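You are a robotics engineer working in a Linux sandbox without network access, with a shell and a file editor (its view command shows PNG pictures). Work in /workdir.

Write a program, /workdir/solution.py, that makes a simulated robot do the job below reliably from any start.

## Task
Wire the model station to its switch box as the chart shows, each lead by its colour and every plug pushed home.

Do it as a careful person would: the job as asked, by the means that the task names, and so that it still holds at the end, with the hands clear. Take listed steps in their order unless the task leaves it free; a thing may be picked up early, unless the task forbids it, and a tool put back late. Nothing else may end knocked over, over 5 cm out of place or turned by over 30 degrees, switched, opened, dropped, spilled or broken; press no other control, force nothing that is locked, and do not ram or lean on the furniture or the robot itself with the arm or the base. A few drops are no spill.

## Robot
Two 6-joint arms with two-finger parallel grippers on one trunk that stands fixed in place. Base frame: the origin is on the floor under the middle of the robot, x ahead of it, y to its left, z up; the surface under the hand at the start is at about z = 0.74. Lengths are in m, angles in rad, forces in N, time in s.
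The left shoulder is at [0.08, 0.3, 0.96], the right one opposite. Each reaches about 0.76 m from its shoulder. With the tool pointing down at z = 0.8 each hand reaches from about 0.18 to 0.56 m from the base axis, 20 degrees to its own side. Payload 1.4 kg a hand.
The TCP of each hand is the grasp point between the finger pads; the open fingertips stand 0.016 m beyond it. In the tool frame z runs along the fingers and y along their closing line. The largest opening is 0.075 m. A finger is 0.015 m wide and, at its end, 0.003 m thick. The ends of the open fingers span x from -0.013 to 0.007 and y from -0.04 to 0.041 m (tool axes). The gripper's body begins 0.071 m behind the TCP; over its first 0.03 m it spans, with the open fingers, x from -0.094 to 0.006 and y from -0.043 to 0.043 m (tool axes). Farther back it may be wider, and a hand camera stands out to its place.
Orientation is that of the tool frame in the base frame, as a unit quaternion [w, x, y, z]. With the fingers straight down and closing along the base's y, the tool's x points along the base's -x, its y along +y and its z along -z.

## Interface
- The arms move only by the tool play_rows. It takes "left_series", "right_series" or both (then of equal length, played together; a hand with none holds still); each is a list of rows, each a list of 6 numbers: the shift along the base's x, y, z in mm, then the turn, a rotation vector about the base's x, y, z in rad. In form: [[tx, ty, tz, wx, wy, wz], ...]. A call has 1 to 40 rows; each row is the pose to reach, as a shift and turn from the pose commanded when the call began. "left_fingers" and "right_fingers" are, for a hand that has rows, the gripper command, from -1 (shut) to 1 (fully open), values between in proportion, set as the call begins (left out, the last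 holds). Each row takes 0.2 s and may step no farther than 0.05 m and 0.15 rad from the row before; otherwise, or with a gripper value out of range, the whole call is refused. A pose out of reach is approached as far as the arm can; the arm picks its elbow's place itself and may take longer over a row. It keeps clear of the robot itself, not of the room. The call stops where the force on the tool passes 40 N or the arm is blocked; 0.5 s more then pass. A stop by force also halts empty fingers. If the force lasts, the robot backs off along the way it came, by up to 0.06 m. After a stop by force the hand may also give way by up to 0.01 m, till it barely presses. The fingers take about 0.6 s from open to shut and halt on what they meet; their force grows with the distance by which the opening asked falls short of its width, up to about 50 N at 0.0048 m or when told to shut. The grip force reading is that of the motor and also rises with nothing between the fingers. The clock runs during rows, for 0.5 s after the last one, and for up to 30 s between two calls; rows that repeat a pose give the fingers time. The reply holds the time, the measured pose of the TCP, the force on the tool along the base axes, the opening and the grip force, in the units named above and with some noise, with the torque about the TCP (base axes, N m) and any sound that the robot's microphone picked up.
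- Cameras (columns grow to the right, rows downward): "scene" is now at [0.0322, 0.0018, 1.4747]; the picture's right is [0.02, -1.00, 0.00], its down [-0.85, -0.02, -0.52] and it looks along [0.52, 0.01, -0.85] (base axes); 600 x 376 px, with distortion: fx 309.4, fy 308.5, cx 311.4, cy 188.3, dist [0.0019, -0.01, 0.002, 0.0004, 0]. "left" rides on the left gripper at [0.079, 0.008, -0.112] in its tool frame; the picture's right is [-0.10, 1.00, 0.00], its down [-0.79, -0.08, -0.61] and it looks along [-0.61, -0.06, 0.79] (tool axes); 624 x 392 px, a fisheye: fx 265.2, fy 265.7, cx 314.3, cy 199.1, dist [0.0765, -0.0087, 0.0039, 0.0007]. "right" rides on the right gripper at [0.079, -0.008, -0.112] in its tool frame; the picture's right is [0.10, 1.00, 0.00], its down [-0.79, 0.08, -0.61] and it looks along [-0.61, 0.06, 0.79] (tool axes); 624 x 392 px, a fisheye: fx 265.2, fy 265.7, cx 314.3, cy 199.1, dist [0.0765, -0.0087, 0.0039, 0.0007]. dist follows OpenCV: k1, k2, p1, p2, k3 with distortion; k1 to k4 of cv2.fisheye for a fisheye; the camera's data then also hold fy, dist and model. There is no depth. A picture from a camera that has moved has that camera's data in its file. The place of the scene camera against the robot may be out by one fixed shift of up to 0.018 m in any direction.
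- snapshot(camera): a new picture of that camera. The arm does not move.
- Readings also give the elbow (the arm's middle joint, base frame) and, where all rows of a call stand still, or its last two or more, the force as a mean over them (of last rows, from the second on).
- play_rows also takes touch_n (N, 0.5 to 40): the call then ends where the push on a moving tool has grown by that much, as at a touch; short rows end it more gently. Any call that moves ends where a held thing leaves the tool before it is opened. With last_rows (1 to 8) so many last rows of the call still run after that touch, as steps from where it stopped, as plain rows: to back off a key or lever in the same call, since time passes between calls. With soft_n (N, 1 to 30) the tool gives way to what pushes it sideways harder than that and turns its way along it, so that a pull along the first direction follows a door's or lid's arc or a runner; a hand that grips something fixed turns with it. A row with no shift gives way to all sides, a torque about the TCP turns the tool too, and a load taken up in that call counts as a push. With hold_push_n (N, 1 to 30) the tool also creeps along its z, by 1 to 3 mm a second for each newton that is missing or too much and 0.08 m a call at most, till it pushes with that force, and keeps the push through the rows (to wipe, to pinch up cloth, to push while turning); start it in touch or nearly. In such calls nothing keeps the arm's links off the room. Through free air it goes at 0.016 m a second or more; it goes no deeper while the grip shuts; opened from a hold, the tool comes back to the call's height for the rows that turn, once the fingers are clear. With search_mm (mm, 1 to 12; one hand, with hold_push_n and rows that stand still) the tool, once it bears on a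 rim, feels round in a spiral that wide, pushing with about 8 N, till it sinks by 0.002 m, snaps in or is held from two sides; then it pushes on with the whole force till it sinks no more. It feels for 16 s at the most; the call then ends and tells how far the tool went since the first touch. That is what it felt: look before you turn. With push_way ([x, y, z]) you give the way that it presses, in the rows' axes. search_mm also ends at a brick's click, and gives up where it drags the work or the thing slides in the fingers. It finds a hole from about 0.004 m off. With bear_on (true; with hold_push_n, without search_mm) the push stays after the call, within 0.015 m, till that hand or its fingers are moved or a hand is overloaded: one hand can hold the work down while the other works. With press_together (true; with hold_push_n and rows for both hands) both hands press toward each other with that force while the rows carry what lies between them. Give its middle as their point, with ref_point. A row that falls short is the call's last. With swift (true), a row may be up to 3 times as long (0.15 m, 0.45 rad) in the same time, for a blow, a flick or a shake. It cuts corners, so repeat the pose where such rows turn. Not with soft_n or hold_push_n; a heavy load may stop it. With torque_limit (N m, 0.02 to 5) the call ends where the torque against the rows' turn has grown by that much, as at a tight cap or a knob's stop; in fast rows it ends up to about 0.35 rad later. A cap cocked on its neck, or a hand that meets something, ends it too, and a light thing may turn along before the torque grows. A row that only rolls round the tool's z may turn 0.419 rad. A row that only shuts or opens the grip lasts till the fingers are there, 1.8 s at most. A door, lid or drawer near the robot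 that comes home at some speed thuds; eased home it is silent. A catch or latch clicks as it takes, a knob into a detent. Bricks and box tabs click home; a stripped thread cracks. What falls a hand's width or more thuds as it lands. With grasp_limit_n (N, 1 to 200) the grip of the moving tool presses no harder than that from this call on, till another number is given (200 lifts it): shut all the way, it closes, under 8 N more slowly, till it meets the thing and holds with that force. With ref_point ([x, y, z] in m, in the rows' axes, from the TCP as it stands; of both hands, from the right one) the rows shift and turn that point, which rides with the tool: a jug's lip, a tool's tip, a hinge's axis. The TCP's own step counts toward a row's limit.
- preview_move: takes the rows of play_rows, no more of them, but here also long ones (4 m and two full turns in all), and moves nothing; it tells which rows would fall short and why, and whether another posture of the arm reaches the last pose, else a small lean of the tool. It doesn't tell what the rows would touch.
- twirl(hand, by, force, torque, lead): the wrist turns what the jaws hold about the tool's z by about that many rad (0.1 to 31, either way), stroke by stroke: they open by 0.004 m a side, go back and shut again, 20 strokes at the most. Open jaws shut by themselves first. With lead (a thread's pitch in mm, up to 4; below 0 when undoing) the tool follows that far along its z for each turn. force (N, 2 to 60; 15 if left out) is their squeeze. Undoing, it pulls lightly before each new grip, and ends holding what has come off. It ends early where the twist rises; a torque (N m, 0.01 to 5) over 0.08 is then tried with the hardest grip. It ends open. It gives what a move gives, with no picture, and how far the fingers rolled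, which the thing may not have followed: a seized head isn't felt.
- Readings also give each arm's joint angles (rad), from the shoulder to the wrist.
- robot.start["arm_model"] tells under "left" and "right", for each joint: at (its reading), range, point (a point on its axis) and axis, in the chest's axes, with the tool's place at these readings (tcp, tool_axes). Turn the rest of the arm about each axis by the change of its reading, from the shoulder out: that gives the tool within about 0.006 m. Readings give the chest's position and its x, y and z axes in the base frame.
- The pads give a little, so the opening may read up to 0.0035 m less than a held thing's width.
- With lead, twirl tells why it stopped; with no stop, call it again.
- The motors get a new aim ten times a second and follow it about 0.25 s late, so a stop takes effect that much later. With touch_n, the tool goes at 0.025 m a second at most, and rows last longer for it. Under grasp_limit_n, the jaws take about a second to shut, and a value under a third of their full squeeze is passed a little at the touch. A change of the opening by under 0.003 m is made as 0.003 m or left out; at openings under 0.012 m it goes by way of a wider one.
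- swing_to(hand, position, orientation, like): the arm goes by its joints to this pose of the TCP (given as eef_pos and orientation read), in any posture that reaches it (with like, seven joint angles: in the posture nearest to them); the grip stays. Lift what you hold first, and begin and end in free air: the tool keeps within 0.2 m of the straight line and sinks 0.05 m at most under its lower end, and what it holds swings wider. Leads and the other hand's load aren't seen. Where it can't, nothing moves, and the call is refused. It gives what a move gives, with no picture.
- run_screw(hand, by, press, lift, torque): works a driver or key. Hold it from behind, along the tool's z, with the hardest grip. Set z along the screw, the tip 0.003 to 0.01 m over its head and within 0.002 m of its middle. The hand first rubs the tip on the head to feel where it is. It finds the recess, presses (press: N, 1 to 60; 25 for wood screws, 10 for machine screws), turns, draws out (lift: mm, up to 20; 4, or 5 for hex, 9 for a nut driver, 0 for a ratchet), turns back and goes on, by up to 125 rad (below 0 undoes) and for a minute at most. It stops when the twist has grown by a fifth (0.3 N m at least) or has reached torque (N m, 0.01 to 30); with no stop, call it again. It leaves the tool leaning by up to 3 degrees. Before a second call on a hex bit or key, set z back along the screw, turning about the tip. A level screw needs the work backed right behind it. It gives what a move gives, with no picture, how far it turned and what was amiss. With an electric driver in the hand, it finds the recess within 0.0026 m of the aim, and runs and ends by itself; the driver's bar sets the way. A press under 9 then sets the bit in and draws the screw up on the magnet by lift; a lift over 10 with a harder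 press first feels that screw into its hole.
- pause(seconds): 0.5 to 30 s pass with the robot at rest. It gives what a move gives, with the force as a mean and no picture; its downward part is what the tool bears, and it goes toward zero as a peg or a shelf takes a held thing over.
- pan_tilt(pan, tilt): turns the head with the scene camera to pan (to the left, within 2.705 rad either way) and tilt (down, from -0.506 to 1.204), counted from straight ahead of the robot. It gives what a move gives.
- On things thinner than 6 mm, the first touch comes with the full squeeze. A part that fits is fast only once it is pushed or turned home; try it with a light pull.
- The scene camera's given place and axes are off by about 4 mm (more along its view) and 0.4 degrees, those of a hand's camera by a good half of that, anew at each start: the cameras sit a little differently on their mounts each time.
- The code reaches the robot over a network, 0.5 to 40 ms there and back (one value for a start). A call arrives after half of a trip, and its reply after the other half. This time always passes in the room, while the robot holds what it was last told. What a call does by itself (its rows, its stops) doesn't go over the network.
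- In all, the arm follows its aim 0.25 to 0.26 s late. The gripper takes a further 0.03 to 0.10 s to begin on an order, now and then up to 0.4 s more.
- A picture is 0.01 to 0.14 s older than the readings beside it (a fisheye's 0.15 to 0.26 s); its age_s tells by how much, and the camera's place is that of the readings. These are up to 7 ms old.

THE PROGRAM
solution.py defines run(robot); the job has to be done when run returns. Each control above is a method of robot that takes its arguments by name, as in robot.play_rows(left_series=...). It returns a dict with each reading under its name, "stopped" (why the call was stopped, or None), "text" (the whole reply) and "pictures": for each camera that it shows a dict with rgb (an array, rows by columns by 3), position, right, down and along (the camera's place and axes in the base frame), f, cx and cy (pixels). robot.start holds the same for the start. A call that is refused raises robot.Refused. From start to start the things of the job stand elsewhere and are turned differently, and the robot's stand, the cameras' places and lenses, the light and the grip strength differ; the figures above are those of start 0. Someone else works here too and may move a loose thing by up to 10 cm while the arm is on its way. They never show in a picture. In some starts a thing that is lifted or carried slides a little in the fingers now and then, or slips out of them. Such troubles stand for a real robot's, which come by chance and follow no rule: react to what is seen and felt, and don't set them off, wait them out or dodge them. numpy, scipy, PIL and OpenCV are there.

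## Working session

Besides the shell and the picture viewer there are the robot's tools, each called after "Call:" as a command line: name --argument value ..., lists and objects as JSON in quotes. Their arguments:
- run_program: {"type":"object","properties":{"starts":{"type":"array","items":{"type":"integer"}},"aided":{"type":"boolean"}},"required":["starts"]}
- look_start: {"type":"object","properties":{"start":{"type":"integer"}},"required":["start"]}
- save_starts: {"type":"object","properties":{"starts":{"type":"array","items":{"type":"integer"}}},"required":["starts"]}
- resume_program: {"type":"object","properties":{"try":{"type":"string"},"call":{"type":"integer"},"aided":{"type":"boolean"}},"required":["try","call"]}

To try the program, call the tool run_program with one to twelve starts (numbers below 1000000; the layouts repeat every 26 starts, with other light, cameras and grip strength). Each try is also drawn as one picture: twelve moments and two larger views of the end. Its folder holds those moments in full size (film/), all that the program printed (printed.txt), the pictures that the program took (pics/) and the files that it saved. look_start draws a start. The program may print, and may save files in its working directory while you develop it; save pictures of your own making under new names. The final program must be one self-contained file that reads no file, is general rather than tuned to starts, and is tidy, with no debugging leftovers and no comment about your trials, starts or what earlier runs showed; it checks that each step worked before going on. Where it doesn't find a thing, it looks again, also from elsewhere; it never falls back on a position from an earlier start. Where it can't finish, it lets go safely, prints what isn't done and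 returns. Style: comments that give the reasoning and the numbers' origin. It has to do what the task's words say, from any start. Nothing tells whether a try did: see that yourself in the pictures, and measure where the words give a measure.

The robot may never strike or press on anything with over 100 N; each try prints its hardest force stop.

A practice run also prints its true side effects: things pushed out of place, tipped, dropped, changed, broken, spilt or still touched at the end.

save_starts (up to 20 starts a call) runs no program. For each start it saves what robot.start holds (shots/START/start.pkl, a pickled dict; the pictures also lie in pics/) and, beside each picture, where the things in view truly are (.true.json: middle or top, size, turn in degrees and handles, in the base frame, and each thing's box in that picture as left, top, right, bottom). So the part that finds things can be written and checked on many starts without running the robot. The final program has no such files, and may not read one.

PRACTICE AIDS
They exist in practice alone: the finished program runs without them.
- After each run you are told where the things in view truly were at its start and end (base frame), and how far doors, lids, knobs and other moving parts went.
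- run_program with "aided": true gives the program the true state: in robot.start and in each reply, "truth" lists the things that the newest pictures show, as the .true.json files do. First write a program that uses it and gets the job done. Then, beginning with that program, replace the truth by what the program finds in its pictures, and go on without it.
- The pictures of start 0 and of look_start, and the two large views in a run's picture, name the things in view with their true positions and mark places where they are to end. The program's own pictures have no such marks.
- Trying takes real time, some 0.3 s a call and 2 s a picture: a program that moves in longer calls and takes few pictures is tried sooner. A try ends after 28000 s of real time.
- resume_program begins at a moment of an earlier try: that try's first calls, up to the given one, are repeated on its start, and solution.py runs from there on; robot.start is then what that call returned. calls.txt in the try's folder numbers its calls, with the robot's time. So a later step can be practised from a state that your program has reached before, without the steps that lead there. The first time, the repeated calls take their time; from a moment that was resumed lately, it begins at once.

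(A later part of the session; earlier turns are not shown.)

```bash
cd /workdir && cat src/c_rig.py
```

```text
# ---------------------------------------------------------------- station and switch box

CELL = 0.0006  # m a pixel in straightened faces: about what a hand's camera resolves when close


class Unit:
    """The station or the box. pose is x, y and yaw of the foot of its front's middle; local x leads into it."""

    def __init__(self, pitch, socket_z, width, height, depth):
        self.pitch, self.socket_z = pitch, socket_z
        self.width, self.height, self.depth = width, height, depth
        self.pose = np.zeros(3)

    def world(self, local, pose=None):
        x, y, yaw = self.pose if pose is None else pose
        return np.asarray(local, float) @ rotm(yaw * UP).T + [x, y, TABLE]

    def local(self, points):
        return (np.asarray(points, float) - [*self.pose[:2], TABLE]) @ rotm(self.pose[2] * UP)

    def socket(self, k):
        """Socket k, counted from the left and from 0."""
        return self.world([0, (3 - k) * self.pitch, self.socket_z])

    def distance(self, points):
        """Of points from the unit's block."""
        half = np.array([self.depth, self.width, self.height]) / 2
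        return np.linalg.norm(np.maximum(np.abs(self.local(points) - half * [1, 0, 1]) - half, 0), axis=-1)


class Face:
    """A unit's front or top as a straightened picture, with marks that can be found again."""

    RIM = 50   # cells around the face
    HALF = 15  # a mark is a patch of 19 mm, enough for a socket's ring

    def __init__(self, owner, top=False):
        self.owner = owner
        rim = self.RIM * CELL
        self.across = np.array([0, -CELL, 0])
        if top:
            self.normal, self.down, tall = UP, np.array([-CELL, 0, 0]), owner.depth
            self.origin = np.array([owner.depth + rim, owner.width / 2 + rim, owner.height])
        else:
            self.normal, self.down, tall = np.array([-1.0, 0, 0]), -CELL * UP, owner.height
            self.origin = np.array([0, owner.width / 2 + rim, owner.height + rim])
        self.points = lattice(self.origin, self.across, self.down,
                              int(owner.width / CELL) + 2 * self.RIM, int(tall / CELL) + 2 * self.RIM)
        self.texture, self.marks = None, []
        self.total, self.weights = 0.0, 1e-9

    def cell(self, local):
        return tuple(int(round((local - self.origin) @ way / CELL ** 2)) for way in (self.across, self.down))

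    def sketch(self, labels):
        """Draws a front from its measures: 14.6 mm gold rings, on the station in 59 by 40 mm white labels."""
        owner = self.owner
        y, z = self.points[..., 1], self.points[..., 2]
        dy, dz = (y / owner.pitch + 0.5) % 1 * owner.pitch - owner.pitch / 2, z - owner.socket_z
        beyond = np.abs(y) > 3.5 * owner.pitch
        layers = [(np.minimum(owner.width / 2 - np.abs(y), z), (0.15, 0.15) if labels else (0.85, 0.85))]
        if labels:
            layers += [(np.minimum(0.0295 - np.abs(dy), 0.0198 - np.abs(dz - 0.0047)) - beyond, (1, 1)),
                       (np.minimum(0.026 - np.abs(dy), 0.005 - np.abs(dz - 0.0175)) - beyond, (0.65, 0.65))]
        layers += [(0.0073 - np.hypot(dy, dz) - beyond, (0.8, 0.25)),
                   (0.0022 - np.hypot(dy, dz) - beyond, (0.15, 0.15))]
        image = np.full(y.shape + (2,), (0.9, 0.75))  # the table's tone
        for depth, tone in layers:
            image += np.clip(depth / CELL + 0.5, 0, 1)[..., None] * (tone - image)
        self.texture = cv2.GaussianBlur(image.astype(np.float32), (0, 0), 1.5)
        self.marks = [self.cell([0, k * owner.pitch, owner.socket_z]) for k in range(-3, 4)]
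        if labels:
            self.marks += [self.cell([0, (k + 0.5) * owner.pitch, owner.socket_z - 0.013]) for k in range(-4, 4)]

    def gather(self, view):
        """Adds a tracked picture to the face's mean picture; near and square views count most."""
        points = self.owner.world(self.points)
        rays = self.owner.local(view.p) - self.points
        weight = view.sees(points) * (np.maximum(rays @ self.normal, 0) / (rays ** 2).sum(-1) ** 1.25) ** 3
        weight = cv2.GaussianBlur(cv2.erode(weight, np.ones((15, 15))), (0, 0), 3)[..., None]
        self.total, self.weights = self.total + weight * view.sample(view.tone, points), self.weights + weight

    def learn(self, marks):
        """Adds marks in the lettering, so that the face can be tracked when plugs hide its rings."""
        self.texture = (self.total / self.weights).astype(np.float32)
        self.marks = self.marks + [self.cell(mark) for mark in marks]

    def matches(self, view, reach):
        """Looks for each mark within reach (m) of where it should be: (unit, place on it, pixel)."""
        if not self.marks:
            return []
        h, r = self.HALF, int(reach / CELL)
        cols, rows = np.array(self.marks).T
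        places = self.points[rows, cols]
        facing = unit(self.owner.local(view.p) - places) @ self.normal > 0.22
        found = []
        for i, j, place, ok in zip(cols, rows, places, facing & view.sees(self.owner.world(places))):
            if not ok:
                continue
            corner = place - (h + r) * (self.across + self.down)
            side = 2 * (h + r) + 1
            patch = view.sample(view.tone, self.owner.world(lattice(corner, self.across, self.down, side, side)))
            fit = cv2.matchTemplate(patch, self.texture[j - h:j + h + 1, i - h:i + h + 1], cv2.TM_CCOEFF_NORMED)
            _, score, _, (a, b) = cv2.minMaxLoc(fit)
            if score > 0.78 and 0 < a < 2 * r and 0 < b < 2 * r:
                seen = (place + (a - r + vertex(fit[b, a - 1:a + 2])) * self.across
                        + (b - r + vertex(fit[b - 1:b + 2, a])) * self.down)
                found.append((self.owner, place, view.project(self.owner.world(seen))))
        return found

    def slide(self, view, pose, sideways, upward):
        """Slides the whole face in its plane over a picture: the best likeness and its shift."""
        k = 4
        cut = np.s_[self.RIM:-self.RIM + 12:k, self.RIM - 12:-self.RIM + 12:k]
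        model = np.ascontiguousarray(cv2.GaussianBlur(self.texture, (0, 0), 2.5)[cut])
        nx, ny = int(sideways / CELL / k), int(upward / CELL / k)
        corner = self.points[cut][0, 0] - k * (nx * self.across + ny * self.down)
        points = lattice(corner, k * self.across, k * self.down, model.shape[1] + 2 * nx, model.shape[0] + 2 * ny)
        fit = cv2.matchTemplate(view.sample(view.tone, self.owner.world(points, pose)), model, cv2.TM_CCOEFF_NORMED)
        _, score, _, (a, b) = cv2.minMaxLoc(fit)
        return score, k * ((a - nx) * self.across + (b - ny) * self.down)


class Rig:
    """Station and box, which are screwed down and so also serve to calibrate the arms.

    One Kalman filter holds their poses and both arms' errors; every picture that shows them improves it.
    """

    GAP = 0.105  # from the box's front to the station's, as built; refined by the filter
    # What the model of an arm leaves unexplained in one picture (m, rad).
    UNEXPLAINED = np.array([0.0007] * 3 + [0.0025] * 3)

    def __init__(self, arms):
        self.arms = arms
        # Measures taken from the hands' pictures.
        self.station = Unit(pitch=0.062, socket_z=0.0575, width=0.454, height=0.085, depth=0.13)
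        self.box = Unit(pitch=0.042, socket_z=0.018, width=0.316, height=0.0334, depth=0.0445)
        self.front, self.box_front, self.box_top = Face(self.station), Face(self.box), Face(self.box, top=True)
        self.front.sketch(labels=True)
        self.box_front.sketch(labels=False)
        # The scene camera places both to 15 mm and 1 degree, and much better against each other.
        both, each = np.diag([0.015, 0.015, 0.02]) ** 2, np.diag([0.002, 0.002, 0.005]) ** 2
        self.information = np.diag(np.r_[np.ones(6), Arm.SPREAD, Arm.SPREAD] ** -2.0)
        self.information[:6, :6] = np.linalg.inv(np.block([[both + each, both], [both, both + each]]))
        self.state = np.r_[np.zeros(6), Arm.MEAN, Arm.MEAN]

    @property
    def state(self):
        return np.r_[self.station.pose, self.box.pose, self.arms[0].errors, self.arms[1].errors]

    @state.setter
    def state(self, x):
        self.station.pose, self.box.pose, self.arms[0].errors, self.arms[1].errors = np.split(x.copy(), [3, 6, 24])

    def distance(self, points):
        """Of points from the station, the models on its top, the chart behind it, the box, and the lugs of both."""
        local = self.station.local(points)
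        # From and to in depth, half the width, and height, as measured in the hands' pictures.
        blocks = [((0.0, 0.13), 0.227, 0.085), ((0.012, 0.13), 0.22, 0.17), ((0.13, 0.45), 0.18, 0.4),
                  ((-self.GAP, -0.06), 0.158, 0.034), ((-0.093, -0.072), 0.18, 0.005), ((0.054, 0.105), 0.25, 0.005)]
        outside = [np.maximum([x0, -half, -1] - local, local - [x1, half, top]) for (x0, x1), half, top in blocks]
        return np.linalg.norm(np.maximum(outside, 0), axis=-1).min(0)

    def hides(self, view, points):
        """Whether the rig covers points near the table or stands between them and a camera."""
        rays = view.p - points
        rays = rays / rays[..., 2:]
        return np.any([self.distance(points + rays * height) < 0.002 for height in (0, 0.026, 0.075, 0.15)], 0)

    def locate(self, view):
        """The station's pose in a scene picture, coarse to fine, and how well it fits."""
        best, pose = -1.0, np.array([0.52, 0.0, 0.0])
        for depth, turn, count, sideways in ((0.20, 0.4, (41, 11), 0.3), (0.008, 0.05, (9, 11), 0.015)):
            start = pose
            for dx in np.linspace(-depth, depth, count[0]):
                for yaw in np.linspace(-turn, turn, count[1]):
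                    trial = start + [dx, 0, yaw]
                    score, shift = self.front.slide(view, trial, sideways, 0)
                    if score > best:
                        best, pose = score, np.r_[self.station.world(shift, trial)[:2], trial[2]]
        return pose, best

    def set(self, pose):
        self.station.pose = pose.copy()
        self.box.pose = np.r_[self.station.world([-self.GAP, 0, 0])[:2], pose[2]]

    def lock(self, arm, view):
        """First contact of an uncalibrated camera, which may be 6 degrees and 2 cm off, with the rig."""
        middle = self.station.socket(3)
        ray = unit(middle - view.p)

        def aim(sideways, upward):
            score, shift = self.front.slide(view, self.station.pose, sideways, upward)
            seen = unit(self.station.world(self.station.local(middle) + shift) - view.p)
            view.R = rotm(np.cross(seen, ray)) @ view.R
            return score, view.p, view.R

        _, p, R = aim(0, 0.06)
        guesses = []
        for nearer in np.linspace(-0.024, 0.024, 7):
            for roll in rad(np.linspace(-6, 6, 9)):
                view.p, view.R = p + nearer * ray, rotm(ray * roll) @ R
                aim(0.05, 0.012)
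                guesses.append(aim(0.01, 0.005))
        for _, view.p, view.R in sorted(guesses, key=lambda guess: -guess[0])[:8]:
            # The labels repeat, but 17 of the 22 sketched marks fit only if both rows are matched the right way.
            if self.track(arm, view, (0.012, 0.006, 0.003), least=17):
                return True
        return False

    def track(self, arm, view, reaches=(0.007, 0.003), least=7, learn=True):
        """Corrects the camera's pose and the filter by the marks in a picture. False if too few fit.

        An arm that presses on something bends, so the filter must not learn from such a picture.
        """
        before, rest = self.state, arm.rest
        for reach in reaches:
            found = [m for face in (self.front, self.box_front, self.box_top) for m in face.matches(view, reach)]
            if len(found) < 7:
                break
            information, misses = self.adjust(arm, view, found, before)
        else:
            view.fit = (int((misses < 1.2).sum()), len(found), float(np.median(misses)))  # DEV
            if (misses < 1.2).sum() >= max(least, 0.6 * len(found)):
                if learn:
                    self.information = information
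                else:
                    self.state = before
                    arm.pin(view)
                return True
        self.state, arm.rest = before, rest
        arm.place(view)
        return False

    def adjust(self, arm, view, found, before):
        """Gauss-Newton on the filter's state and this picture's own six unknowns, deaf to wrong matches."""
        n = len(before)
        prior = np.zeros((n + 6, n + 6))
        prior[:n, :n], prior[n:, n:] = self.information, np.diag(self.UNEXPLAINED ** -2)
        pixels = np.array([m[2] for m in found])
        first = 6 + 18 * self.arms.index(arm)
        change = np.zeros(n + 6)
        for scale in (30, 8, 3, 1.5, 0.8, 0.6, 0.6, None):
            self.state = before + change[:n]
            arm.rest = (np.zeros(3), np.eye(3))
            arm.place(view)
            view.p, view.R = view.p + change[n:n + 3], rotm(change[n + 3:]) @ view.R
            arm.pin(view)
            points = np.array([owner.world(place) for owner, place, _ in found])
            at = view.project(points)
            misses = np.linalg.norm(pixels - at, axis=1)
            if scale is None:
                break
            slope = np.stack([(view.project(points + 1e-5 * e) - at) / 1e-5 for e in np.eye(3)], -1)
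            H = np.zeros((len(found), 2, n + 6))
            H[..., n:] = np.concatenate([-slope, np.cross(slope, (points - view.p)[:, None])], -1)
            H[..., first:first + 18] = H[..., n:] @ arm.sensitivity(view)
            for row, point, gradient, (owner, _, _) in zip(H, points, slope, found):
                k = 0 if owner is self.station else 3
                row[:, k:k + 2] = gradient[:, :2]
                row[:, k + 2] = gradient @ np.cross(UP, point - owner.world([0, 0, 0]))
            # Marks match to about 0.4 pixels.
            weights = np.repeat(1 / (1 + (misses / scale) ** 2), 2) / 0.4 ** 2
            H = H.reshape(-1, n + 6)
            total = prior + H.T * weights @ H
            change += np.linalg.solve(total, H.T * weights @ (pixels - at).ravel() - prior @ change)
        return total[:n, :n] - total[:n, n:] @ np.linalg.solve(total[n:, n:], total[n:, :n]), misses

    def gather(self, view):
        self.front.gather(view)
        self.box_top.gather(view)

    def learn(self):
        station, box = self.station, self.box
        self.front.learn([[0, k * station.pitch + dy, station.socket_z + 0.0145]
                          for k in range(-3, 4) for dy in (-0.016, 0.016)])
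        self.box_top.learn([[0.0145, k * box.pitch, box.height] for k in range(-3, 4)]
                           + [[0.036, dy, box.height] for dy in (-0.03, -0.01, 0.01, 0.03)])
```

```bash
cd /workdir && cat src/d_plug.py
```

```text
# ---------------------------------------------------------------- plugs

PIN, BODY, CONE, RADIUS = 0.014, 0.024, 0.012, 0.006  # a plug's parts, measured in close pictures
LYING = TABLE + RADIUS
# Points of a plug's outline: place along the axis, radius, degrees round the rim (0 is the front's middle).
RIMS = np.array([(s, RADIUS, a) for a in (90, -90) for s in np.linspace(-BODY, 0, 6)]
                + [(0, RADIUS, a) for a in (-65, -45, -28, -10, 10, 28, 45, 65)]
                + [(-BODY, RADIUS, a) for a in (115, -115, 135, -135, 152, -152)]
                + [(-BODY - f * CONE, 0.0044 - 0.0018 * f, a) for f in (0.35, 0.6, 0.85) for a in (90, -90)])
SIDES = np.repeat(np.eye(4, dtype=bool), [6, 6, 8, 12], 1)  # which of them are the two flanks, the nose and the tail
NEUTRAL = 0.3  # the contrast counted for a hidden point, which speaks neither for a pose nor against it
# Colours are logarithms of the shares of the table's colour, which cancels the camera's cast. Light that comes off
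# the beige table, as in shadows, shifts the second of these two coordinates only.
CHROMA = np.array([[0.56, -0.795, 0.235], [0.297, 0.094, -0.391]])
SHADE = 0.11  # by so much, for each unit of the logarithm that the table is darker
# Each lead's hue in that plane and half the way to its nearest neighbour's (degrees).
HUES = {"purple": (-12, 22), "red": (26, 20), "orange": (68, 22), "yellow": (112, 22), "green": (176, 32),
        "blue": (254, 38)}


def table_colour(view, rig):
    """The bare table's colour: the commonest one on the top around the box."""
    points = rig.box.world(level_lattice([-0.14, -0.45, 0], 0.006, 55, 150))
    seen = view.sample(view.rgb, points)[view.sees(points)]
    if len(seen):  # it is light, and warmer than grey
        seen = seen[(seen[:, 0] > 0.6 * np.percentile(seen[:, 0], 80)) & (seen[:, 2] < 0.9 * seen[:, 0])]
    return np.median(seen, 0) if len(seen) > 100 else None


def colouring(shares):
    """For each pixel: how dark it is, how warm, how vivid from 0 to 1, and its hue."""
    logs = np.log(shares)
    pink, warm = np.moveaxis(logs @ CHROMA.T.astype(np.float32), -1, 0)
    dark = np.maximum(-logs.max(-1), 0)
    # Without colour is all from white and black, at -0.08, to the bare table in shade.
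    warmer = warm - np.clip(warm, -0.08, SHADE * dark)
    # Leads have a strength of 0.4 or more, and a third of that where a pixel is half table.
    return dark, warm, np.clip((np.hypot(pink, warmer) - 0.04) / 0.18, 0, 1), np.arctan2((warm + warmer) / 2, pink)


def sort_colours(view, table):
    """Gives a picture a map for each lead: how much each pixel looks like it, from 0 to 1."""
    view.shares = ((cv2.GaussianBlur(view.rgb, (0, 0), 0.6) + 3) / (table + 3)).astype(np.float32)
    dark, warm, vivid, hue = colouring(view.shares)
    for colour, (own, width) in HUES.items():
        off = np.degrees(np.abs(wrap(hue - np.float32(rad(own)))))
        view.maps[colour] = vivid * np.clip((width - off) / 10 + 0.5, 0, 1)
    # A camera smears colour more than brightness, which tints a black edge brown; blurring both alike undoes that.
    _, soft_warm, soft_vivid, _ = colouring(cv2.GaussianBlur(view.shares, (0, 0), 2))
    tinted = np.minimum(cv2.GaussianBlur(vivid, (0, 0), 1), 2 * soft_vivid)
    colder = SHADE * dark - np.minimum(cv2.GaussianBlur(warm, (0, 0), 0.6), soft_warm)
    # A black plug is 0.2 colder than a shadow that is as dark. Closing fills in its highlight.
    black = np.clip(colder / 0.1 - 0.5, 0, 1) * np.clip(dark / 0.25 - 1, 0, 1) * np.clip(2 - 4 * tinted, 0, 1)
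    view.maps["black"] = cv2.morphologyEx(black, cv2.MORPH_CLOSE, np.ones((3, 3)))
    view.clutter = np.clip(np.maximum(vivid, view.maps["black"]) / 0.25 - 1.6, 0, 1)


class Plug:
    """nose is the middle of the body's front, axis points along the pin."""

    def __init__(self, nose, axis, score=0.0):
        self.nose, self.axis, self.score = np.array(nose, float), unit(axis), score
        self.crowding, self.seen, self.plans = {}, -1, {}

    @property
    def yaw(self):
        return np.arctan2(self.axis[1], self.axis[0])

    @property
    def pitch(self):
        return np.arcsin(self.axis[2])

    def at(self, ahead):
        return self.nose + np.multiply.outer(ahead, self.axis)

    @property
    def middle(self):
        return self.at(-BODY / 2)

    def reversed(self):
        return Plug(self.at(-BODY), -self.axis)

    def moved(self, p, R):
        return Plug(R @ self.nose + p, R @ self.axis, self.score)

    def seen_from(self, p, R):
        return Plug(R.T @ (self.nose - p), R.T @ self.axis, self.score)


def lying(middle, yaw):
    """A plug flat on the table."""
    return Plug(np.r_[middle[:2], LYING] + heading(yaw) * BODY / 2, heading(yaw))


def outline(view, noses, axes):
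    """Points on the outlines of plugs as a camera sees them, the outward directions there, and which show."""
    rays = unit(noses - axes * BODY / 2 - view.p)
    cos = (rays * axes).sum(-1)[:, None]
    side = unit(np.cross(axes, rays))
    ahead = unit(axes - cos * rays)
    cos, sin = np.abs(cos), np.sqrt(1 - cos ** 2)
    along, radius, angle = RIMS[:, 0], RIMS[:, 1], rad(RIMS[:, 2])
    across, forward = radius * np.sin(angle), radius * np.cos(angle) * cos
    points = (noses[:, None] + along[:, None] * axes[:, None] + across[:, None] * side[:, None]
              + forward[..., None] * ahead[:, None])
    square = np.abs(np.cos(angle)) < 0.01
    out = unit((np.where(square, 1, cos + 0.15) * np.sin(angle))[..., None] * side[:, None]
               + np.cos(angle)[:, None] * ahead[:, None])
    # The cone hides the middle of the rear rim, unless the rim hides the cone.
    behind = (-BODY - along) * sin - forward
    shows = np.where(along < -BODY, behind > RADIUS * cos * 0.9,
                     (along > -BODY) | square | (np.abs(across) > 0.0042) | (RADIUS * cos > 0.6 * CONE * sin))
    return points, out, shows


def rest_height(pitch):
    """Of the middle of a plug that its springy cord tips over its rim, or farther onto its pin or tail."""
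    cos, sin = np.cos(pitch), np.abs(np.sin(pitch))
    return np.maximum(RADIUS * cos + BODY / 2 * sin, 0.002 * cos + (BODY / 2 + PIN) * sin)


def contrasts(view, colour, noses, axes, blur, swell=0.0):
    """For points on each pose's outline: how much more of the colour lies just inside than just outside, whether the
    plug itself lets the point show, and how much of another lead lies there, whose edge it might be."""
    points, out, shows = outline(view, noses, axes)
    step = np.minimum(blur * np.linalg.norm(noses - view.p, axis=1) / view.f[0], 0.7 * RADIUS)[:, None, None]
    pixels = view.project([points + (swell - step) * out, points + (swell + step) * out])
    share = view.pick(view.maps[colour], pixels)
    return (np.where(view.pick(view.free, pixels).all(0), share[0] - share[1], NEUTRAL), shows,
            np.maximum(view.pick(view.clutter, pixels) - 2 * share, 0).max(0))


def filling(view, colour, noses, axes):
    """How much of each pose's body has the colour."""
    side = unit(np.cross(axes, noses - view.p))
    along, across = (x.reshape(-1, 1) for x in np.meshgrid(np.linspace(-0.02, -0.004, 4), [-0.0035, 0, 0.0035]))
    return view.sample(view.maps[colour], noses[:, None] + along * axes[:, None] + across * side[:, None]).mean(1)


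def outline_scores(view, colour, noses, axes, blur, swell, shows):
    contrast, showing, covered = contrasts(view, colour, noses, axes, blur, swell)
    counts = (showing if shows is None else shows) * (1 - covered)
    return 0.75 * ((contrast - NEUTRAL) * counts).mean(1) + 0.25 * filling(view, colour, noses, axes)


def plug_score(view, colour, nose, axis):
    """From 0 to 1. A cord fits some sides of the outline, but does not fill it; a large thing has no outline."""
    (contrast,), (shows,), _ = contrasts(view, colour, nose[None], axis[None], 2)
    sides = [contrast[side & shows].mean() for side in SIDES if (side & shows).any()]
    return float(np.mean(sides) * (0.3 + 0.7 * filling(view, colour, nose[None], axis[None])[0]))


def fit_plug(views, colour, guess, search, trust=None):
    """Fits a plug's pose to pictures by sampling poses and closing in on the best ones.

    search and trust are spreads about the guess: along, sideways, up (m), yaw, pitch (rad). The first is where to
    look; the second what is known beforehand, which settles what one picture cannot show, such as the distance.
    """
    random = np.random.default_rng(0)
    # Colour bleeds over an edge by up to a pixel. A sixth unknown takes that up, lest the plug seem nearer or longer.
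    search = np.r_[search, 0.0002]
    trust = search * 4 if trust is None else np.r_[trust, 0.0008]
    frame = rotm(-guess.yaw * UP)

    def poses(x):
        pitch = guess.pitch + x[:, 4]
        axes = heading(guess.yaw + x[:, 3], pitch)
        rise = rest_height(pitch) - rest_height(guess.pitch)
        return guess.middle + x[:, :3] @ frame + rise[:, None] * UP + axes * BODY / 2, axes

    mean, spread, shows = np.zeros(6), np.diag(search ** 2), {}
    for blur, count in ((4, 1500), (3, 600), (2.5, 400), (2, 300)) + ((1.4, 300),) * 5:
        root = np.linalg.cholesky(spread + 1e-14 * np.eye(6))
        x = np.vstack([mean, mean + random.standard_normal((count, 6)) @ root.T])
        if blur < 2 and not shows:
            shows = {view: outline(view, *poses(x[:1]))[2].repeat(count + 1, 0) for view in views}
        scores = sum(outline_scores(view, colour, *poses(x), blur, x[:, 5:, None], shows.get(view)) for view in views)
        best = x[np.argsort(0.01 * ((x / trust) ** 2).sum(1) - scores)[:24]]
        mean, spread = best.mean(0), 2 * np.cov(best.T) + 0.02 * np.diag(np.diag(spread))
    nose, axis = poses(mean[None])
    return Plug(nose[0], axis[0], np.mean([plug_score(view, colour, nose[0], axis[0]) for view in views]))


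def tail_evidence(view, colour, plug):
    """Colour behind a plug, where its cone must be, less colour where its bare pin must be."""
    share, beyond = view.maps[colour], np.linspace(0.004, 0.016, 7)
    return float(view.sample(share, plug.at(-BODY - beyond)).mean() - view.sample(share, plug.at(beyond)).mean())


def fit_either_way(view, colour, guess, search, trust=None, bias=0.0):
    """Fits a plug as guessed and turned end for end, which wins only if it is better by bias."""
    both = [fit_plug([view], colour, way, search, trust) for way in (guess, guess.reversed())]
    merits = [plug.score + 0.3 * tail_evidence(view, colour, plug) for plug in both]
    return both[int(merits[1] > merits[0] + bias)]


def spot_plugs(view, colour, points, useful):
    """The plugs of a colour that lie on the useful part of a level lattice of points."""
    cell, half = points[0, 1, 0] - points[0, 0, 0], 14
    share = view.sample(view.maps[colour], points)
    share[~view.sees(points)] = 0.4 if colour == "black" else 0
    x, y = np.meshgrid(*[np.arange(-half, half + 1) * cell] * 2)
    yaws = rad(np.arange(0, 180, 15))
    fits = []
    for yaw in yaws:
        along, across = np.abs(x * np.cos(yaw) + y * np.sin(yaw)), np.abs(y * np.cos(yaw) - x * np.sin(yaw))
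        body = (along < BODY / 2) & (across < RADIUS - 0.001)
        flanks = (along < BODY / 2 + 0.004) & (across > RADIUS + 0.002) & (across < RADIUS + 0.007)
        ends = (along > BODY / 2 + 0.006) & (along < BODY / 2 + 0.012) & (across < RADIUS + 0.002)
        kernel = body / body.sum() - 0.7 * flanks / flanks.sum() - 0.3 * ends / ends.sum()
        fits.append(cv2.filter2D(share, -1, kernel.astype(np.float32)))
    best = np.max(fits, 0) * useful
    peaks = np.argwhere((best > 0.33) & (best == cv2.dilate(best.astype(np.float64), np.ones((7, 7)))))
    plugs = []
    for j, i in sorted(peaks, key=lambda peak: -best[tuple(peak)])[:5]:
        guess = lying(points[j, i], yaws[np.argmax([fit[j, i] for fit in fits])])
        plug = fit_either_way(view, colour, guess, (0.003, 0.002, 1e-4, 0.15, 1e-3))
        if colour == "black":  # much else is black, but is larger or has no cord
            ring = plug.middle + 0.026 * heading(rad(np.arange(0, 360, 10)))
            plug.score -= (2 * max(view.sample(view.maps[colour] * view.free, ring).mean() - 0.06, 0)
                           + 0.5 * max(1 - view.sample((1 - view.clutter) * view.free, ring).mean() - 0.3, 0)
                           + max(0.3 - tail_evidence(view, colour, plug), 0))
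        plugs.append(plug)
    return [plug for plug in plugs if plug.score > 0.4]


def find_held(view, colour, plug):
    """Moves a held plug across its axis, and pitches it, until both its rims fit the picture of that hand's camera."""
    logs = np.log(view.shares + 0.1)
    # The fingers' shade and the face's sheen wash the colour out. What is left of its hue counts, and that every
    # lead is dark in at least one channel.
    own = -logs.max(-1) if colour == "black" else 1.5 * logs @ (heading(rad(HUES[colour][0]))[:2] @ CHROMA)
    own = (own - np.log(view.shares.min(-1) + 0.3)).astype(np.float32)
    back = unit(view.p - plug.nose)
    top = unit(back - plug.axis * (back @ plug.axis))
    side = np.cross(top, plug.axis)

    def edges(image, middles, arc):
        """Inside less outside along rims, arc degrees to each side of the top."""
        angles = rad(np.linspace(-arc, arc, 31))[:, None]
        out = np.cos(angles) * top + np.sin(angles) * side
        return np.subtract(*(view.sample(image, middles + (RADIUS + off) * out) for off in (-0.0008, 0.0008)))

    # The fingers keep it centred to about a millimetre, and hide its front rim from about 50 degrees on.
    asides, rises = np.linspace(-0.00125, 0.00125, 11), np.linspace(-0.008, 0.008, 65)
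    noses = (plug.nose + asides[:, None, None] * side + rises[:, None] * top).reshape(-1, 1, 3)
    steps = edges(own, noses, 50)
    beyond = view.sample(view.maps[colour], noses + np.linspace(0.008, 0.01, 5)[:, None] * top)
    front = (np.tanh(steps / 0.2) + 0.3 * steps).mean(1) - beyond.mean(1)
    rear = np.tanh(np.linalg.norm(edges(logs, noses - (BODY + 0.0005) * plug.axis, 150), axis=-1) / 0.4).mean(1)
    plain = -back @ plug.axis > np.cos(rad(28))  # only from nearly behind does the rear rim tell the pitch
    pitches, shifts = np.arctan((rises[:, None] - rises) / BODY), (rises[:, None] + rises) / 2
    score = front.reshape(11, 65, 1) + plain * rear.reshape(11, 1, 65) - 2 * pitches ** 2 - (shifts / 0.01) ** 2
    i, j, k = np.unravel_index(score.argmax(), score.shape)
    pitch = pitches[j, k] if plain and abs(pitches[j, k]) > rad(2) else 0.0  # it errs by about a degree
    return Plug(plug.nose + asides[i] * side + rises[j] * top, heading(plug.yaw, plug.pitch + pitch))
```

```bash
cd /workdir && sed -n 1,420p src/e_job.py
```

```text
# ---------------------------------------------------------------- the job

# The chart behind the station: each lead's number on the switch box and its label on the station.
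CHART = {"red": (1, "CROSSING"), "yellow": (2, "SIGNAL"), "green": (3, "CLOCK"), "blue": (4, "LAMPS"),
         "orange": (5, "CABIN"), "black": (6, "STATION"), "purple": (7, "POINTS")}
LABELS = ["SIGNAL", "CROSSING", "LAMPS", "STATION", "CLOCK", "POINTS", "CABIN"]  # as printed, from the left
# The same as sockets, counted from the left and from 0.
WIRING = {colour: (number - 1, LABELS.index(label)) for colour, (number, label) in CHART.items()}
# The chart sets no order. A wired cord loops outward from the box's front to the station and covers the sockets there,
# so the box is filled from both ends inward; each cord then lies on top of those before it.
ORDER = [(colour, end) for colour in ("purple", "black", "orange", "red", "yellow", "green", "blue") for end in (0, 1)]
OUTWARD = {colour: 1 if box < 4 else -1 for colour, (box, _) in WIRING.items()}  # each loop's side, as a sign of y
FLIPPING = ("purple", "black", "red", "green")  # their sockets on the station do not draw their loops outward
# Tilts of the hand in degrees and their cost. 35 suits the fingers' sloping front and keeps the camera off the table;
# steeper ones serve where the camera would meet the robot's body.
TILTS = {35: 0, 31: 0.3, 40: 0.4, 25: 0.5, 15: 0.7, 7: 0.9, 0: 1.1, -7: 1.6}
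PAD = np.array([0.001, 0.0, 0.011])  # the middle of the pads at a lying plug's height, in the tool frame
CORD = 0.27  # m from a plug's tail to its twin's
# Where a plug can be held: place ahead of its nose, radius there, and cost. All but the body serve only to draw it
# out of a heap or a corner.
PARTS = {"body": (-BODY / 2, RADIUS, 0), "pin": (0.009, 0.002, 0.5), "tail": (-BODY - CONE - 0.004, 0.002, 0.5),
         "cord": (-BODY - CONE - 0.035, 0.002, 1.3)}
WIDE, NARROW = 0.008, 0.0045  # room to each side between the open fingers; a plug is placed to about 2 mm
STANDOFF = 0.014  # from the pin's tip to the face while the hand comes down, inside any cord that hangs there
HOME = 0.0027  # a plug that has not snapped stands out by 3 mm or more; pictures tell it to about 1 mm
SURE = 0.62  # plugs in plain sight score 0.75 or more, other things 0.55 at most
PATIENCE = 5000  # s after which nothing new is begun; without setbacks the job takes about 1200
RELAY = 6  # what it costs to lay a plug down and take it again; a fair grip costs under 1


def describe(place):
    colour, end = place
    return f"{colour} plug in {('switch box', 'station')[end]} socket {CHART[colour][end]}"


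class Grip:
    """How a hand takes a plug: its tilt, its lean, its heading against the plug's, and by which part.

    A direct grip is one with which the plug can go straight into its socket.
    """

    def __init__(self, arm, tilt, lean=0.0, skew=0.0, part="body", margin=WIDE, direct=False):
        self.arm, self.tilt, self.lean, self.skew, self.part, self.margin = arm, tilt, lean, skew, part, margin
        self.direct, self.reversed = direct, abs(skew) > np.pi / 2
        # Steep fingers jut out ahead, so they must sit farther back to stay off the box's upper edge; but not so far
        # that one pad misses the body of a skewed plug.
        rearmost = 0.0205 * max(tilt, 0) - 0.0275 + 0.01 * abs(np.sin(skew))
        self.along = min(-0.015, rearmost) if direct else PARTS[part][0]
        if part == "tail":  # tilted pads reach less far ahead, and should still catch the cone
            self.along += 0.008 * tilt * max(np.cos(skew), 0)
        # A skewed plug needs more room between the fingers.
        self.opening = 2 * (PARTS[part][1] + margin) + 0.02 * abs(np.sin(skew))

    def pose(self, plug, follow=0.0):
        """Pads around the part and the lowest fingertip on the table; the tilt follows a share of the plug's pitch."""
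        R = tool_axes(plug.yaw + self.skew, self.tilt + follow * plug.pitch * np.cos(self.skew), self.lean)
        p = plug.at(self.along) - R @ PAD
        p[2] += TABLE - np.vstack(self.arm.fingers((p, R), self.opening))[:, 2].min()
        return p, R

    def held(self):
        """The plug in the tool frame, if it is taken by its body as meant."""
        axis = np.array([-np.cos(self.tilt), 0, np.sin(self.tilt)])
        return Plug(PAD - axis * self.along, axis)


def crowding(view, colour, plug, part, margin):
    """The cost of what lies where the fingers would land and sweep: about 12 for a cord right across."""
    (along, radius, _), side = PARTS[part], unit(np.cross(UP, plug.axis))
    line = plug.at(along + np.linspace(-0.014 if part == "body" else -0.009, 0.007, 9))[:, None]
    if part == "cord":
        line = line - (RADIUS - radius) * UP
        between = line + np.linspace(-margin, margin, 17)[:, None] * side
        if view.sample(view.maps[colour], between).max(1).mean() < 0.8:
            return np.inf  # the cord has curved away, or does not show
    across = np.linspace(radius + 0.003, radius + margin + 0.004, 6)
    points = line + np.r_[across, -across][:, None] * side
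    # Seen at a slant, the plug itself covers some of these places.
    beside = np.abs((points - plug.nose) @ unit(np.cross(plug.axis, plug.middle - view.p))) > radius + 0.0025
    share = np.where(view.sees(points) & beside, view.sample(view.clutter, points), 0.03).mean()
    return float(np.clip(60 * (share - 0.015), 0, 12))


class Socket:
    """A held plug before its socket; places are those of the pin's tip: depth behind the face, aside, higher."""

    def __init__(self, arm, held, target, reserve=0):
        """A plan asks for a reserve of 1, since the plug will not be held quite as planned."""
        self.arm, self.held, self.target, self.reserve = arm, held, target, reserve
        self.tall = target.nose[2] > TABLE + 0.04  # the station's front, not the box's
        self.axes = np.array([target.axis, unit(np.cross(UP, target.axis)), UP])
        self.usable = any(self.fits(lean, force) for force in (16, 13) for lean in rad([0, 10, -10, 20, -20]))

    def fits(self, lean, force):
        """Lines the plug up at this lean of the hand; True if the arm can lead it in and push so hard."""
        arm, held, target = self.arm, self.held, self.target
        self.tilt = np.arctan2(held.axis[2], -held.axis[0])
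        R = tool_axes(target.yaw, self.tilt, lean)
        self.R = rotm(np.cross(R @ held.axis, target.axis)) @ R
        q = arm.angles(*self.pose(PIN))
        # With the elbow bent by less than 0.6 rad, the arm is too near its full reach to be led finely.
        # Steep fingers would meet the models on the station; flat ones bring the camera down among the cords.
        if q is None or q[2] < 0.6 + 0.15 * self.reserve or not rad(27 if self.tall else -12) < self.tilt < rad(46):
            return False
        self.strength = arm.strength(q, target.axis, target.nose)
        room = arm.room(*self.pose(-STANDOFF), 0.011)
        return self.strength >= force + self.reserve and room > 0.03 + 0.04 * self.reserve

    def update(self, held):
        """Takes over how the plug is truly held, and lines it up afresh if the arm can."""
        lined_up, self.held = Socket(self.arm, held, self.target), held
        if lined_up.usable and np.linalg.norm(rotv(lined_up.R @ self.R.T)) < rad(15):
            self.R, self.strength = lined_up.R, lined_up.strength

    def headroom(self):
        """How far the fingers' sloping fronts stay before the upper edge of the face when the plug is home."""
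        p, R = self.pose(PIN)
        depth, _, height = self.axes @ ((FINGER[1::2] * [1, 0, 1]) @ R.T + p - self.target.nose).T
        return -np.interp(0.0275 if self.tall else 0.0154, height, depth)

    def pose(self, depth, aside=0.0, higher=0.0):
        return self.target.nose + np.array([depth, aside, higher]) @ self.axes - self.R @ self.held.at(PIN), self.R

    def tip(self):
        return self.axes @ (self.held.moved(*self.arm.pose()).at(PIN) - self.target.nose)

    def press(self, force, *place, rock=0.0):
        """Pushes straight in; with rock (rad), the hand first circles once about the pin, leaning by that much."""
        p, R = self.pose(*place)
        pin = p + R @ self.held.at(PIN / 2)
        turns = [rotm(rock * np.array([0, np.cos(angle), np.sin(angle)]) @ self.axes)
                 for angle in np.linspace(0, 2 * np.pi, 17) if rock]
        poses = [(pin + turn @ (p - pin), turn @ R) for turn in turns] + [(p, R)]
        if not self.arm.press(poses, force * self.target.axis, self.held.at(PIN)):
            raise Setback("the arm was stopped")
        if np.abs(self.tip() - place).max() > 0.012:
            raise Setback("the plug does not meet the face where it should")

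    def ease(self):
        """Takes the push away, so that the hand does not spring forward when the fingers open."""
        self.arm.lead = np.zeros(6)
        self.arm.press([self.pose(*self.tip())], np.zeros(3), self.held.at(PIN), step=0.015)

    def back_off(self):
        self.arm.go([self.pose(-STANDOFF, *self.tip()[1:])], step=0.008)


class Job:
    def __init__(self, robot):
        self.robot = robot
        self.arms = [Arm(robot, "left"), Arm(robot, "right")]
        self.rig = None
        self.seated = set()  # of places: (colour, 0 for the box or 1 for the station)
        self.snapped = set()  # those among them where a snap was heard
        self.unsure = set()  # those where the last push brought none
        self.checks = dict.fromkeys(ORDER, 0)  # how often a plug was looked after since it went in
        self.setbacks = dict.fromkeys(ORDER, 0)
        self.cleared = dict.fromkeys(WIRING, 0)  # how often a lead was moved out of another's way
        self.loose = {colour: [] for colour in WIRING}  # where free plugs were last seen
        self.lost_at = {}  # where to begin looking for a plug that is not in that list
        self.failures = []  # of (spot, grip) that came to nothing
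        self.handled = 0  # counts the times that leads were moved, after which what was seen is stale
        self.tints, self.serves, self.parked = {}, {}, set()
        self.ground = level_lattice([0.1, -0.75, TABLE], 0.003, 250, 500)
        # For each lead, what else lies there: 0 is bare table, 1 anything, 0.5 unseen.
        self.litter = {colour: np.full(self.ground.shape[:2], 0.5, np.float32) for colour in WIRING}
        self.looks = 0  # since a plug was last reached for
        self.searched = {}  # the count of handlings at which each lead was last searched for

    def home(self, colour, end):
        """The plug as it sits when it is pushed home."""
        owner = self.rig.station if end else self.rig.box
        return Plug(owner.socket(WIRING[colour][end]), heading(owner.pose[2]))

    def open_ends(self, colour):
        return [end for end in (0, 1) if (colour, end) not in self.seated]

    def anchor(self, colour):
        """Where the cord is held by a plug that is already home, or None."""
        return next((self.home(colour, end).at(-BODY - CONE) for end in (0, 1) if (colour, end) in self.seated), None)

    def within_cord(self, colour, point, extra):
        """Whether a lead's free end could reach a point, were the cord longer by extra."""
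        anchor = self.anchor(colour)
        return anchor is None or np.linalg.norm(point - anchor) < CORD + extra

    def outward(self, colour, point):
        """How far a point lies beside a lead's socket on the box, toward where its loop should hang."""
        return OUTWARD[colour] * (self.rig.box.local(point) - self.rig.box.local(self.home(colour, 0).nose))[1]

    def failed_at(self, plug, within=0.015):
        """The grips on this spot that came to nothing."""
        return [grip for place, grip in self.failures if np.linalg.norm(place - plug.middle) < within]

    def credit(self, plug):
        return plug.score - 0.05 * len(self.failed_at(plug))

    def free_plugs(self, colour):
        """The likeliest of the plugs that were seen, as many as the lead has free."""
        return sorted(self.loose[colour], key=self.credit, reverse=True)[:len(self.open_ends(colour))]

    def found(self, colour):
        return any(self.credit(plug) > SURE for plug in self.loose[colour])

    # ------------------------------------------------------------ moving

    def clearance(self, arm, p, R, gap=0.028):
        """How near the hand comes to anything but the table under its fingertips."""
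        points, radii = arm.hull((p, R), gap)
        gaps = [self.rig.distance(points) - radii, (points[:, 2] - TABLE - radii)[-len(HAND):]]
        for place in self.seated:
            line = self.home(*place).at(-np.linspace(0, BODY + CONE, 5))
            gaps.append(np.linalg.norm(points[:, None] - line, axis=-1).min(1) - radii - RADIUS)
        return min(gap.min() for gap in gaps)

    def park(self, arm):
        """Out to its own side, where it hides nothing and leaves the other arm room."""
        if arm not in self.parked:
            p, R = np.array([0.27, 0.45 * arm.sign, 1.0]), tool_axes(0, 0)
            adrift = arm.adrift
            arm.move(self.route(arm, p - 0.05 * adrift * UP, R, 0.09, [arm.pose()[0]]), hold=2)
            if adrift:
                arm.swing(p, R)
            self.parked.add(arm)

    def route(self, arm, p, R, over, via, gap=0.0):
        """Up, across and down: as low as clears the rig, and far enough ahead to turn clear of the robot."""
        arm.rest = (np.zeros(3), np.eye(3))
        (p0, R0), goal, gap = arm.pose(), arm.angles(p, R), max(gap, arm.gap)
        if goal is None:
            raise Setback("out of reach")
        stops, routes = via + [p], []
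        turns = [arm.pose(q)[1] for q in np.linspace(arm.q, goal, len(stops))]
        for height in TABLE + np.arange(over, 0.28, 0.03):
            for ahead in (0, 0.27, 0.33):
                poses = [(np.maximum(at, [ahead, -1, height]), turn) for at, turn in zip(stops, turns)]
                if p0[2] < height - 0.03 and arm.room(p0 + 0.02 * UP, R0, gap) > 0:
                    poses.insert(0, (p0 + 0.02 * UP, R0))
                if ahead > p[0]:
                    poses.append((np.maximum(p, [0, -1, min(height, p[2] + 0.03)]), R))
                commands = arm.path([pose for pose in poses if arm.room(*pose) > 0] + [(p, R)])
                # Near both ends, the rig is as close as it has to be.
                across = [q for q in commands if np.hypot(*(arm.pose(q)[0] - [p0, p]).T[:2]).min() > 0.015]
                lack = (sum(max(0.015 - self.clearance(arm, *arm.pose(q), gap), 0) for q in across)
                        + sum(max(min(0.008, arm.spare(goal, gap)) - arm.spare(q, gap), 0) for q in commands))
                if lack < 0.001:
                    return commands
                routes.append((lack + 0.01 * (height + ahead), commands))
        return min(routes, key=lambda route: route[0])[1]

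    def travel(self, arm, p, R, opening=None):
        for other in self.arms:
            if other is not arm or arm.adrift:
                self.park(other)
        self.parked.discard(arm)
        arm.move(self.route(arm, p, R, 0.09, [arm.pose()[0]], opening or 0), hold=2, opening=opening)

    def tow(self, grip, colour, commands):
        """Moves with a plug, a few centimetres at a time, so that a slip or a snag is noticed at once."""
        arm = grip.arm
        trail = [arm.command] * 2
        for command in commands:
            arm.move([command], hold=0, step=0.03)
            self.lost_at[colour] = arm.pose()[0]
            self.check_grip(grip)
            # Free, the hand rests up to 12 mm off its command; 22 mm is a pull of about 8 N.
            if arm.lag() > 0.022 + 0.01 * arm.adrift:
                arm.move(trail[:-3:-1], step=0.02)
                raise Setback("the cord is caught")
            trail.append(command)

    def carry(self, grip, colour, p, R, over):
        arm, anchor = grip.arm, self.anchor(colour)
        via = [arm.pose()[0]]
        if anchor is not None and np.linalg.norm(anchor - via[0]) > CORD - 0.06:
            via[0] = via[0] + 0.03 * unit(anchor - via[0])  # a stretched cord leaves no length for rising
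        start, end = self.rig.box.local(via[0]), self.rig.box.local(p)
        if start[0] > -0.04 and abs(start[1]) > 0.17 and abs(end[1]) < abs(start[1]) - 0.05 and end[0] < 0:
            via.append(self.rig.box.world([-0.09, start[1], 0.05]))  # keeps what trails off the box's corner
        if anchor is not None and end[2] > 0.05:
            # A cord's slack stays on the side from which its plug comes to the station.
            y = self.rig.box.local(anchor)[1]
            if self.outward(colour, via[0]) < 0.03:
                via.append(self.rig.box.world([-0.03, y + 0.15 * OUTWARD[colour], 0.05]))
            if abs(y) > 0.1:  # the two outermost can come in low, so that a twisted cord does not flip over
                via, over = via + [self.rig.box.world([0.04, y + 0.17 * OUTWARD[colour], 0.05])], 0.075
        self.tow(grip, colour, self.route(arm, p, R, over, via))

    # ------------------------------------------------------------ seeing

    def look(self, arm, learn=True):
        view = arm.snapshot()
        view.tracked = self.rig.track(arm, view, learn=learn)  # DEV: self.rig.track(arm, view, learn=learn)
        tint = table_colour(view, self.rig)
        self.tints[arm] = self.tints[arm] if tint is None else tint
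        sort_colours(view, self.tints[arm])
        SEEN(self, arm, view)
        return view

    def calibrate(self):
        """Finds the rig with the head, then shows it to each hand's camera from several sides."""
        self.rig = Rig(self.arms)
        for arm in self.arms:
            arm.go([(np.array([0.27, 0.45 * arm.sign, 1.0]), tool_axes(0, 0))], opening=0.028)
            self.parked.add(arm)
        for pan, tilt in ((0, 1.0), (0, 0.85), (0.25, 1.0), (-0.25, 1.0)):
            self.robot.pan_tilt(pan=pan, tilt=tilt)
            pose, score = self.rig.locate(View(self.robot.snapshot(camera="scene")["pictures"]["scene"]))
            NOTE("rig", pose, score)
            if score > 0.6:
                break
        else:
            raise Setback("the station is not in sight")
        self.rig.set(pose)
        # Places against the box and the hand's heading and tilt; the first ones show both rows of sockets whole.
        stands = [(-0.02, 0.02, 0.15, 0, 33), (-0.04, 0.10, 0.12, -15, 33), (-0.05, 0.0, 0.09, 0, 35),
                  (0.02, 0.08, 0.10, 10, 33), (0.02, 0.17, 0.13, -45, 25), (-0.06, 0.2, 0.11, -50, 15)]
        for arm in self.arms:
            good = 0
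            for x, y, z, yaw, tilt in stands * 2:
                p, R = self.rig.box.world([x, y * arm.sign, z]), tool_axes(rad(yaw * arm.sign), rad(tilt))
                if good < len(stands) and arm.room(p, R) > 0.05:
                    self.travel(arm, p, R)
                    view = arm.snapshot()
                    if (self.rig.track if good else self.rig.lock)(arm, view):
                        good += 1
                        self.rig.gather(view)
                        tint = table_colour(view, self.rig)
                        self.tints[arm] = self.tints.get(arm) if tint is None else tint
                    NOTE("cal", arm.side, good, getattr(view, "fit", None))
            if good < 3:
                raise Setback(f"the {arm.side} camera does not find the sockets")
        self.rig.learn()

    def in_sight(self, view, points, steepness, distance):
        rays = view.p - points
        length = np.linalg.norm(rays, axis=-1)
        return ((rays[..., 2] > np.sin(rad(steepness)) * length) & (length < distance) & view.sees(points)
                & ~self.rig.hides(view, points))

    def spot(self, view, colours, around, size):
        """Brings the list of free plugs up to date from a picture of the table around a point."""
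        cell = 0.002
        points = level_lattice(np.r_[around[:2] - size / 2, LYING], cell, *[int(size / cell)] * 2)
        # Flatter than 25 degrees or farther than 0.4 m, a plug is too few pixels to judge.
        useful = self.in_sight(view, points, 25, 0.4)

        def judged(plug):
            """Seen well enough to trust what lies beside it, or that it is gone."""
            off = np.abs(plug.middle - around)[:2].max()
            ends = plug.at(np.array([0.004, -BODY - 0.004]))
            return off < 0.03 or off < size / 2 - 0.02 and self.in_sight(view, ends, 48, 0.35).all()

        for colour in colours:
            plugs = []
            for plug in spot_plugs(view, colour, points, useful):
                # A plug in a socket looks like one that lies behind it on the table.
                plugged = any(plug.axis @ home.axis > 0.97
                              and np.linalg.norm(np.cross(plug.middle - view.p, unit(home.middle - view.p))) < 0.014
                              for home in (self.home(colour, 0), self.home(colour, 1)))
                on_rig = self.rig.hides(view, plug.at(np.linspace(-BODY, 0, 3))).any()
                if not plugged and not on_rig and self.within_cord(colour, plug.middle, 0.06):
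                    plug.crowding = {(part, margin): crowding(view, colour, plug, part, margin)
                                     for part in PARTS for margin in (WIDE, NARROW)}
                    plug.seen = self.handled if judged(plug) else -1
                    plugs.append(plug)
            NOTE("spot", colour, [(plug.middle, round(np.degrees(plug.yaw)), round(plug.score, 2), plug.seen, round(plug.crowding["body", WIDE], 1)) for plug in plugs])
            old = [plug for plug in self.loose[colour] if not judged(plug)]
            self.loose[colour] = []
            for plug in sorted(plugs + old, key=lambda plug: (plug.seen < self.handled, plug in old, -plug.score)):
                if all(np.linalg.norm(plug.middle - other.middle) > 0.011 + 0.008 * (plug.seen != other.seen)
                       for other in self.loose[colour]):
                    self.loose[colour].append(plug)
            del self.loose[colour][3:]

    def overlook(self, spot, turn=0):
        """A picture from above a point with the nearer hand, whose heading can be turned to see round a cord."""
        arms = sorted(self.arms, key=lambda arm: -arm.sign * spot[1] - 0.1 * (arm not in self.parked))
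        for tilt in rad([0, 12, 25, 38]):
            for arm in arms:
                for yaw in rad((np.array([-20, 10, -50]) - turn) * arm.sign):
                    R = tool_axes(yaw, tilt)
                    # The part of the picture that the fingers leave free lies about 15 degrees ahead of the tool.
                    p = spot - 0.24 * heading(yaw, tilt + rad(15 - 90)) - R @ [0.079, 0, -0.112]
                    if arm.room(p, R, 0.075) > 0.08 and self.clearance(arm, p, R, 0.075) > 0.02:
                        self.travel(arm, p, R, opening=0.075)
                        return self.look(arm)
        return None

    def survey(self, spot, turn=0):
        """Notes the free plugs and the bare table around a point."""
        view = self.overlook(np.r_[spot[:2], LYING], turn)
        if view:
            seen = self.in_sight(view, self.ground, 35, 0.4)
            for colour, litter in self.litter.items():
                others = view.clutter * (cv2.dilate(view.maps[colour], np.ones((5, 5))) < 0.5)
                litter[seen] = view.sample(cv2.dilate(others, np.ones((3, 3))), self.ground[seen])
            self.spot(view, [colour for colour in WIRING if self.open_ends(colour)], spot, 0.5)

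    def search(self, colour=None, turn=0):
        """Goes over the table: all of it, or from where a lead was lost until it is found."""
        spots = [self.rig.box.world([x, y, 0]) for x, y in
                 [(-0.12, -0.2), (-0.1, -0.33), (0.03, -0.3), (0.17, -0.32), (0.07, -0.1), (-0.11, 0.0), (0.07, 0.1),
                  (0.17, 0.32), (0.03, 0.3), (-0.1, 0.33), (-0.12, 0.2)]]
        if colour:
            near = self.lost_at.get(colour, self.home(colour, 0).nose)
            spots = [near] + sorted((spot for spot in spots if self.within_cord(colour, spot, 0.12)),
                                    key=lambda spot: np.linalg.norm(spot - near))
        for spot in spots:
            self.survey(spot, turn)
            if colour and self.found(colour):
                break

    def standing_out(self, view, colour, end):
        """How far a plug stands out of its socket in a picture; None if it does not show there."""
        home = self.home(colour, end)
        if not view or not view.sees(home.at(-np.linspace(0, BODY + CONE, 5))).all():
            return None
```

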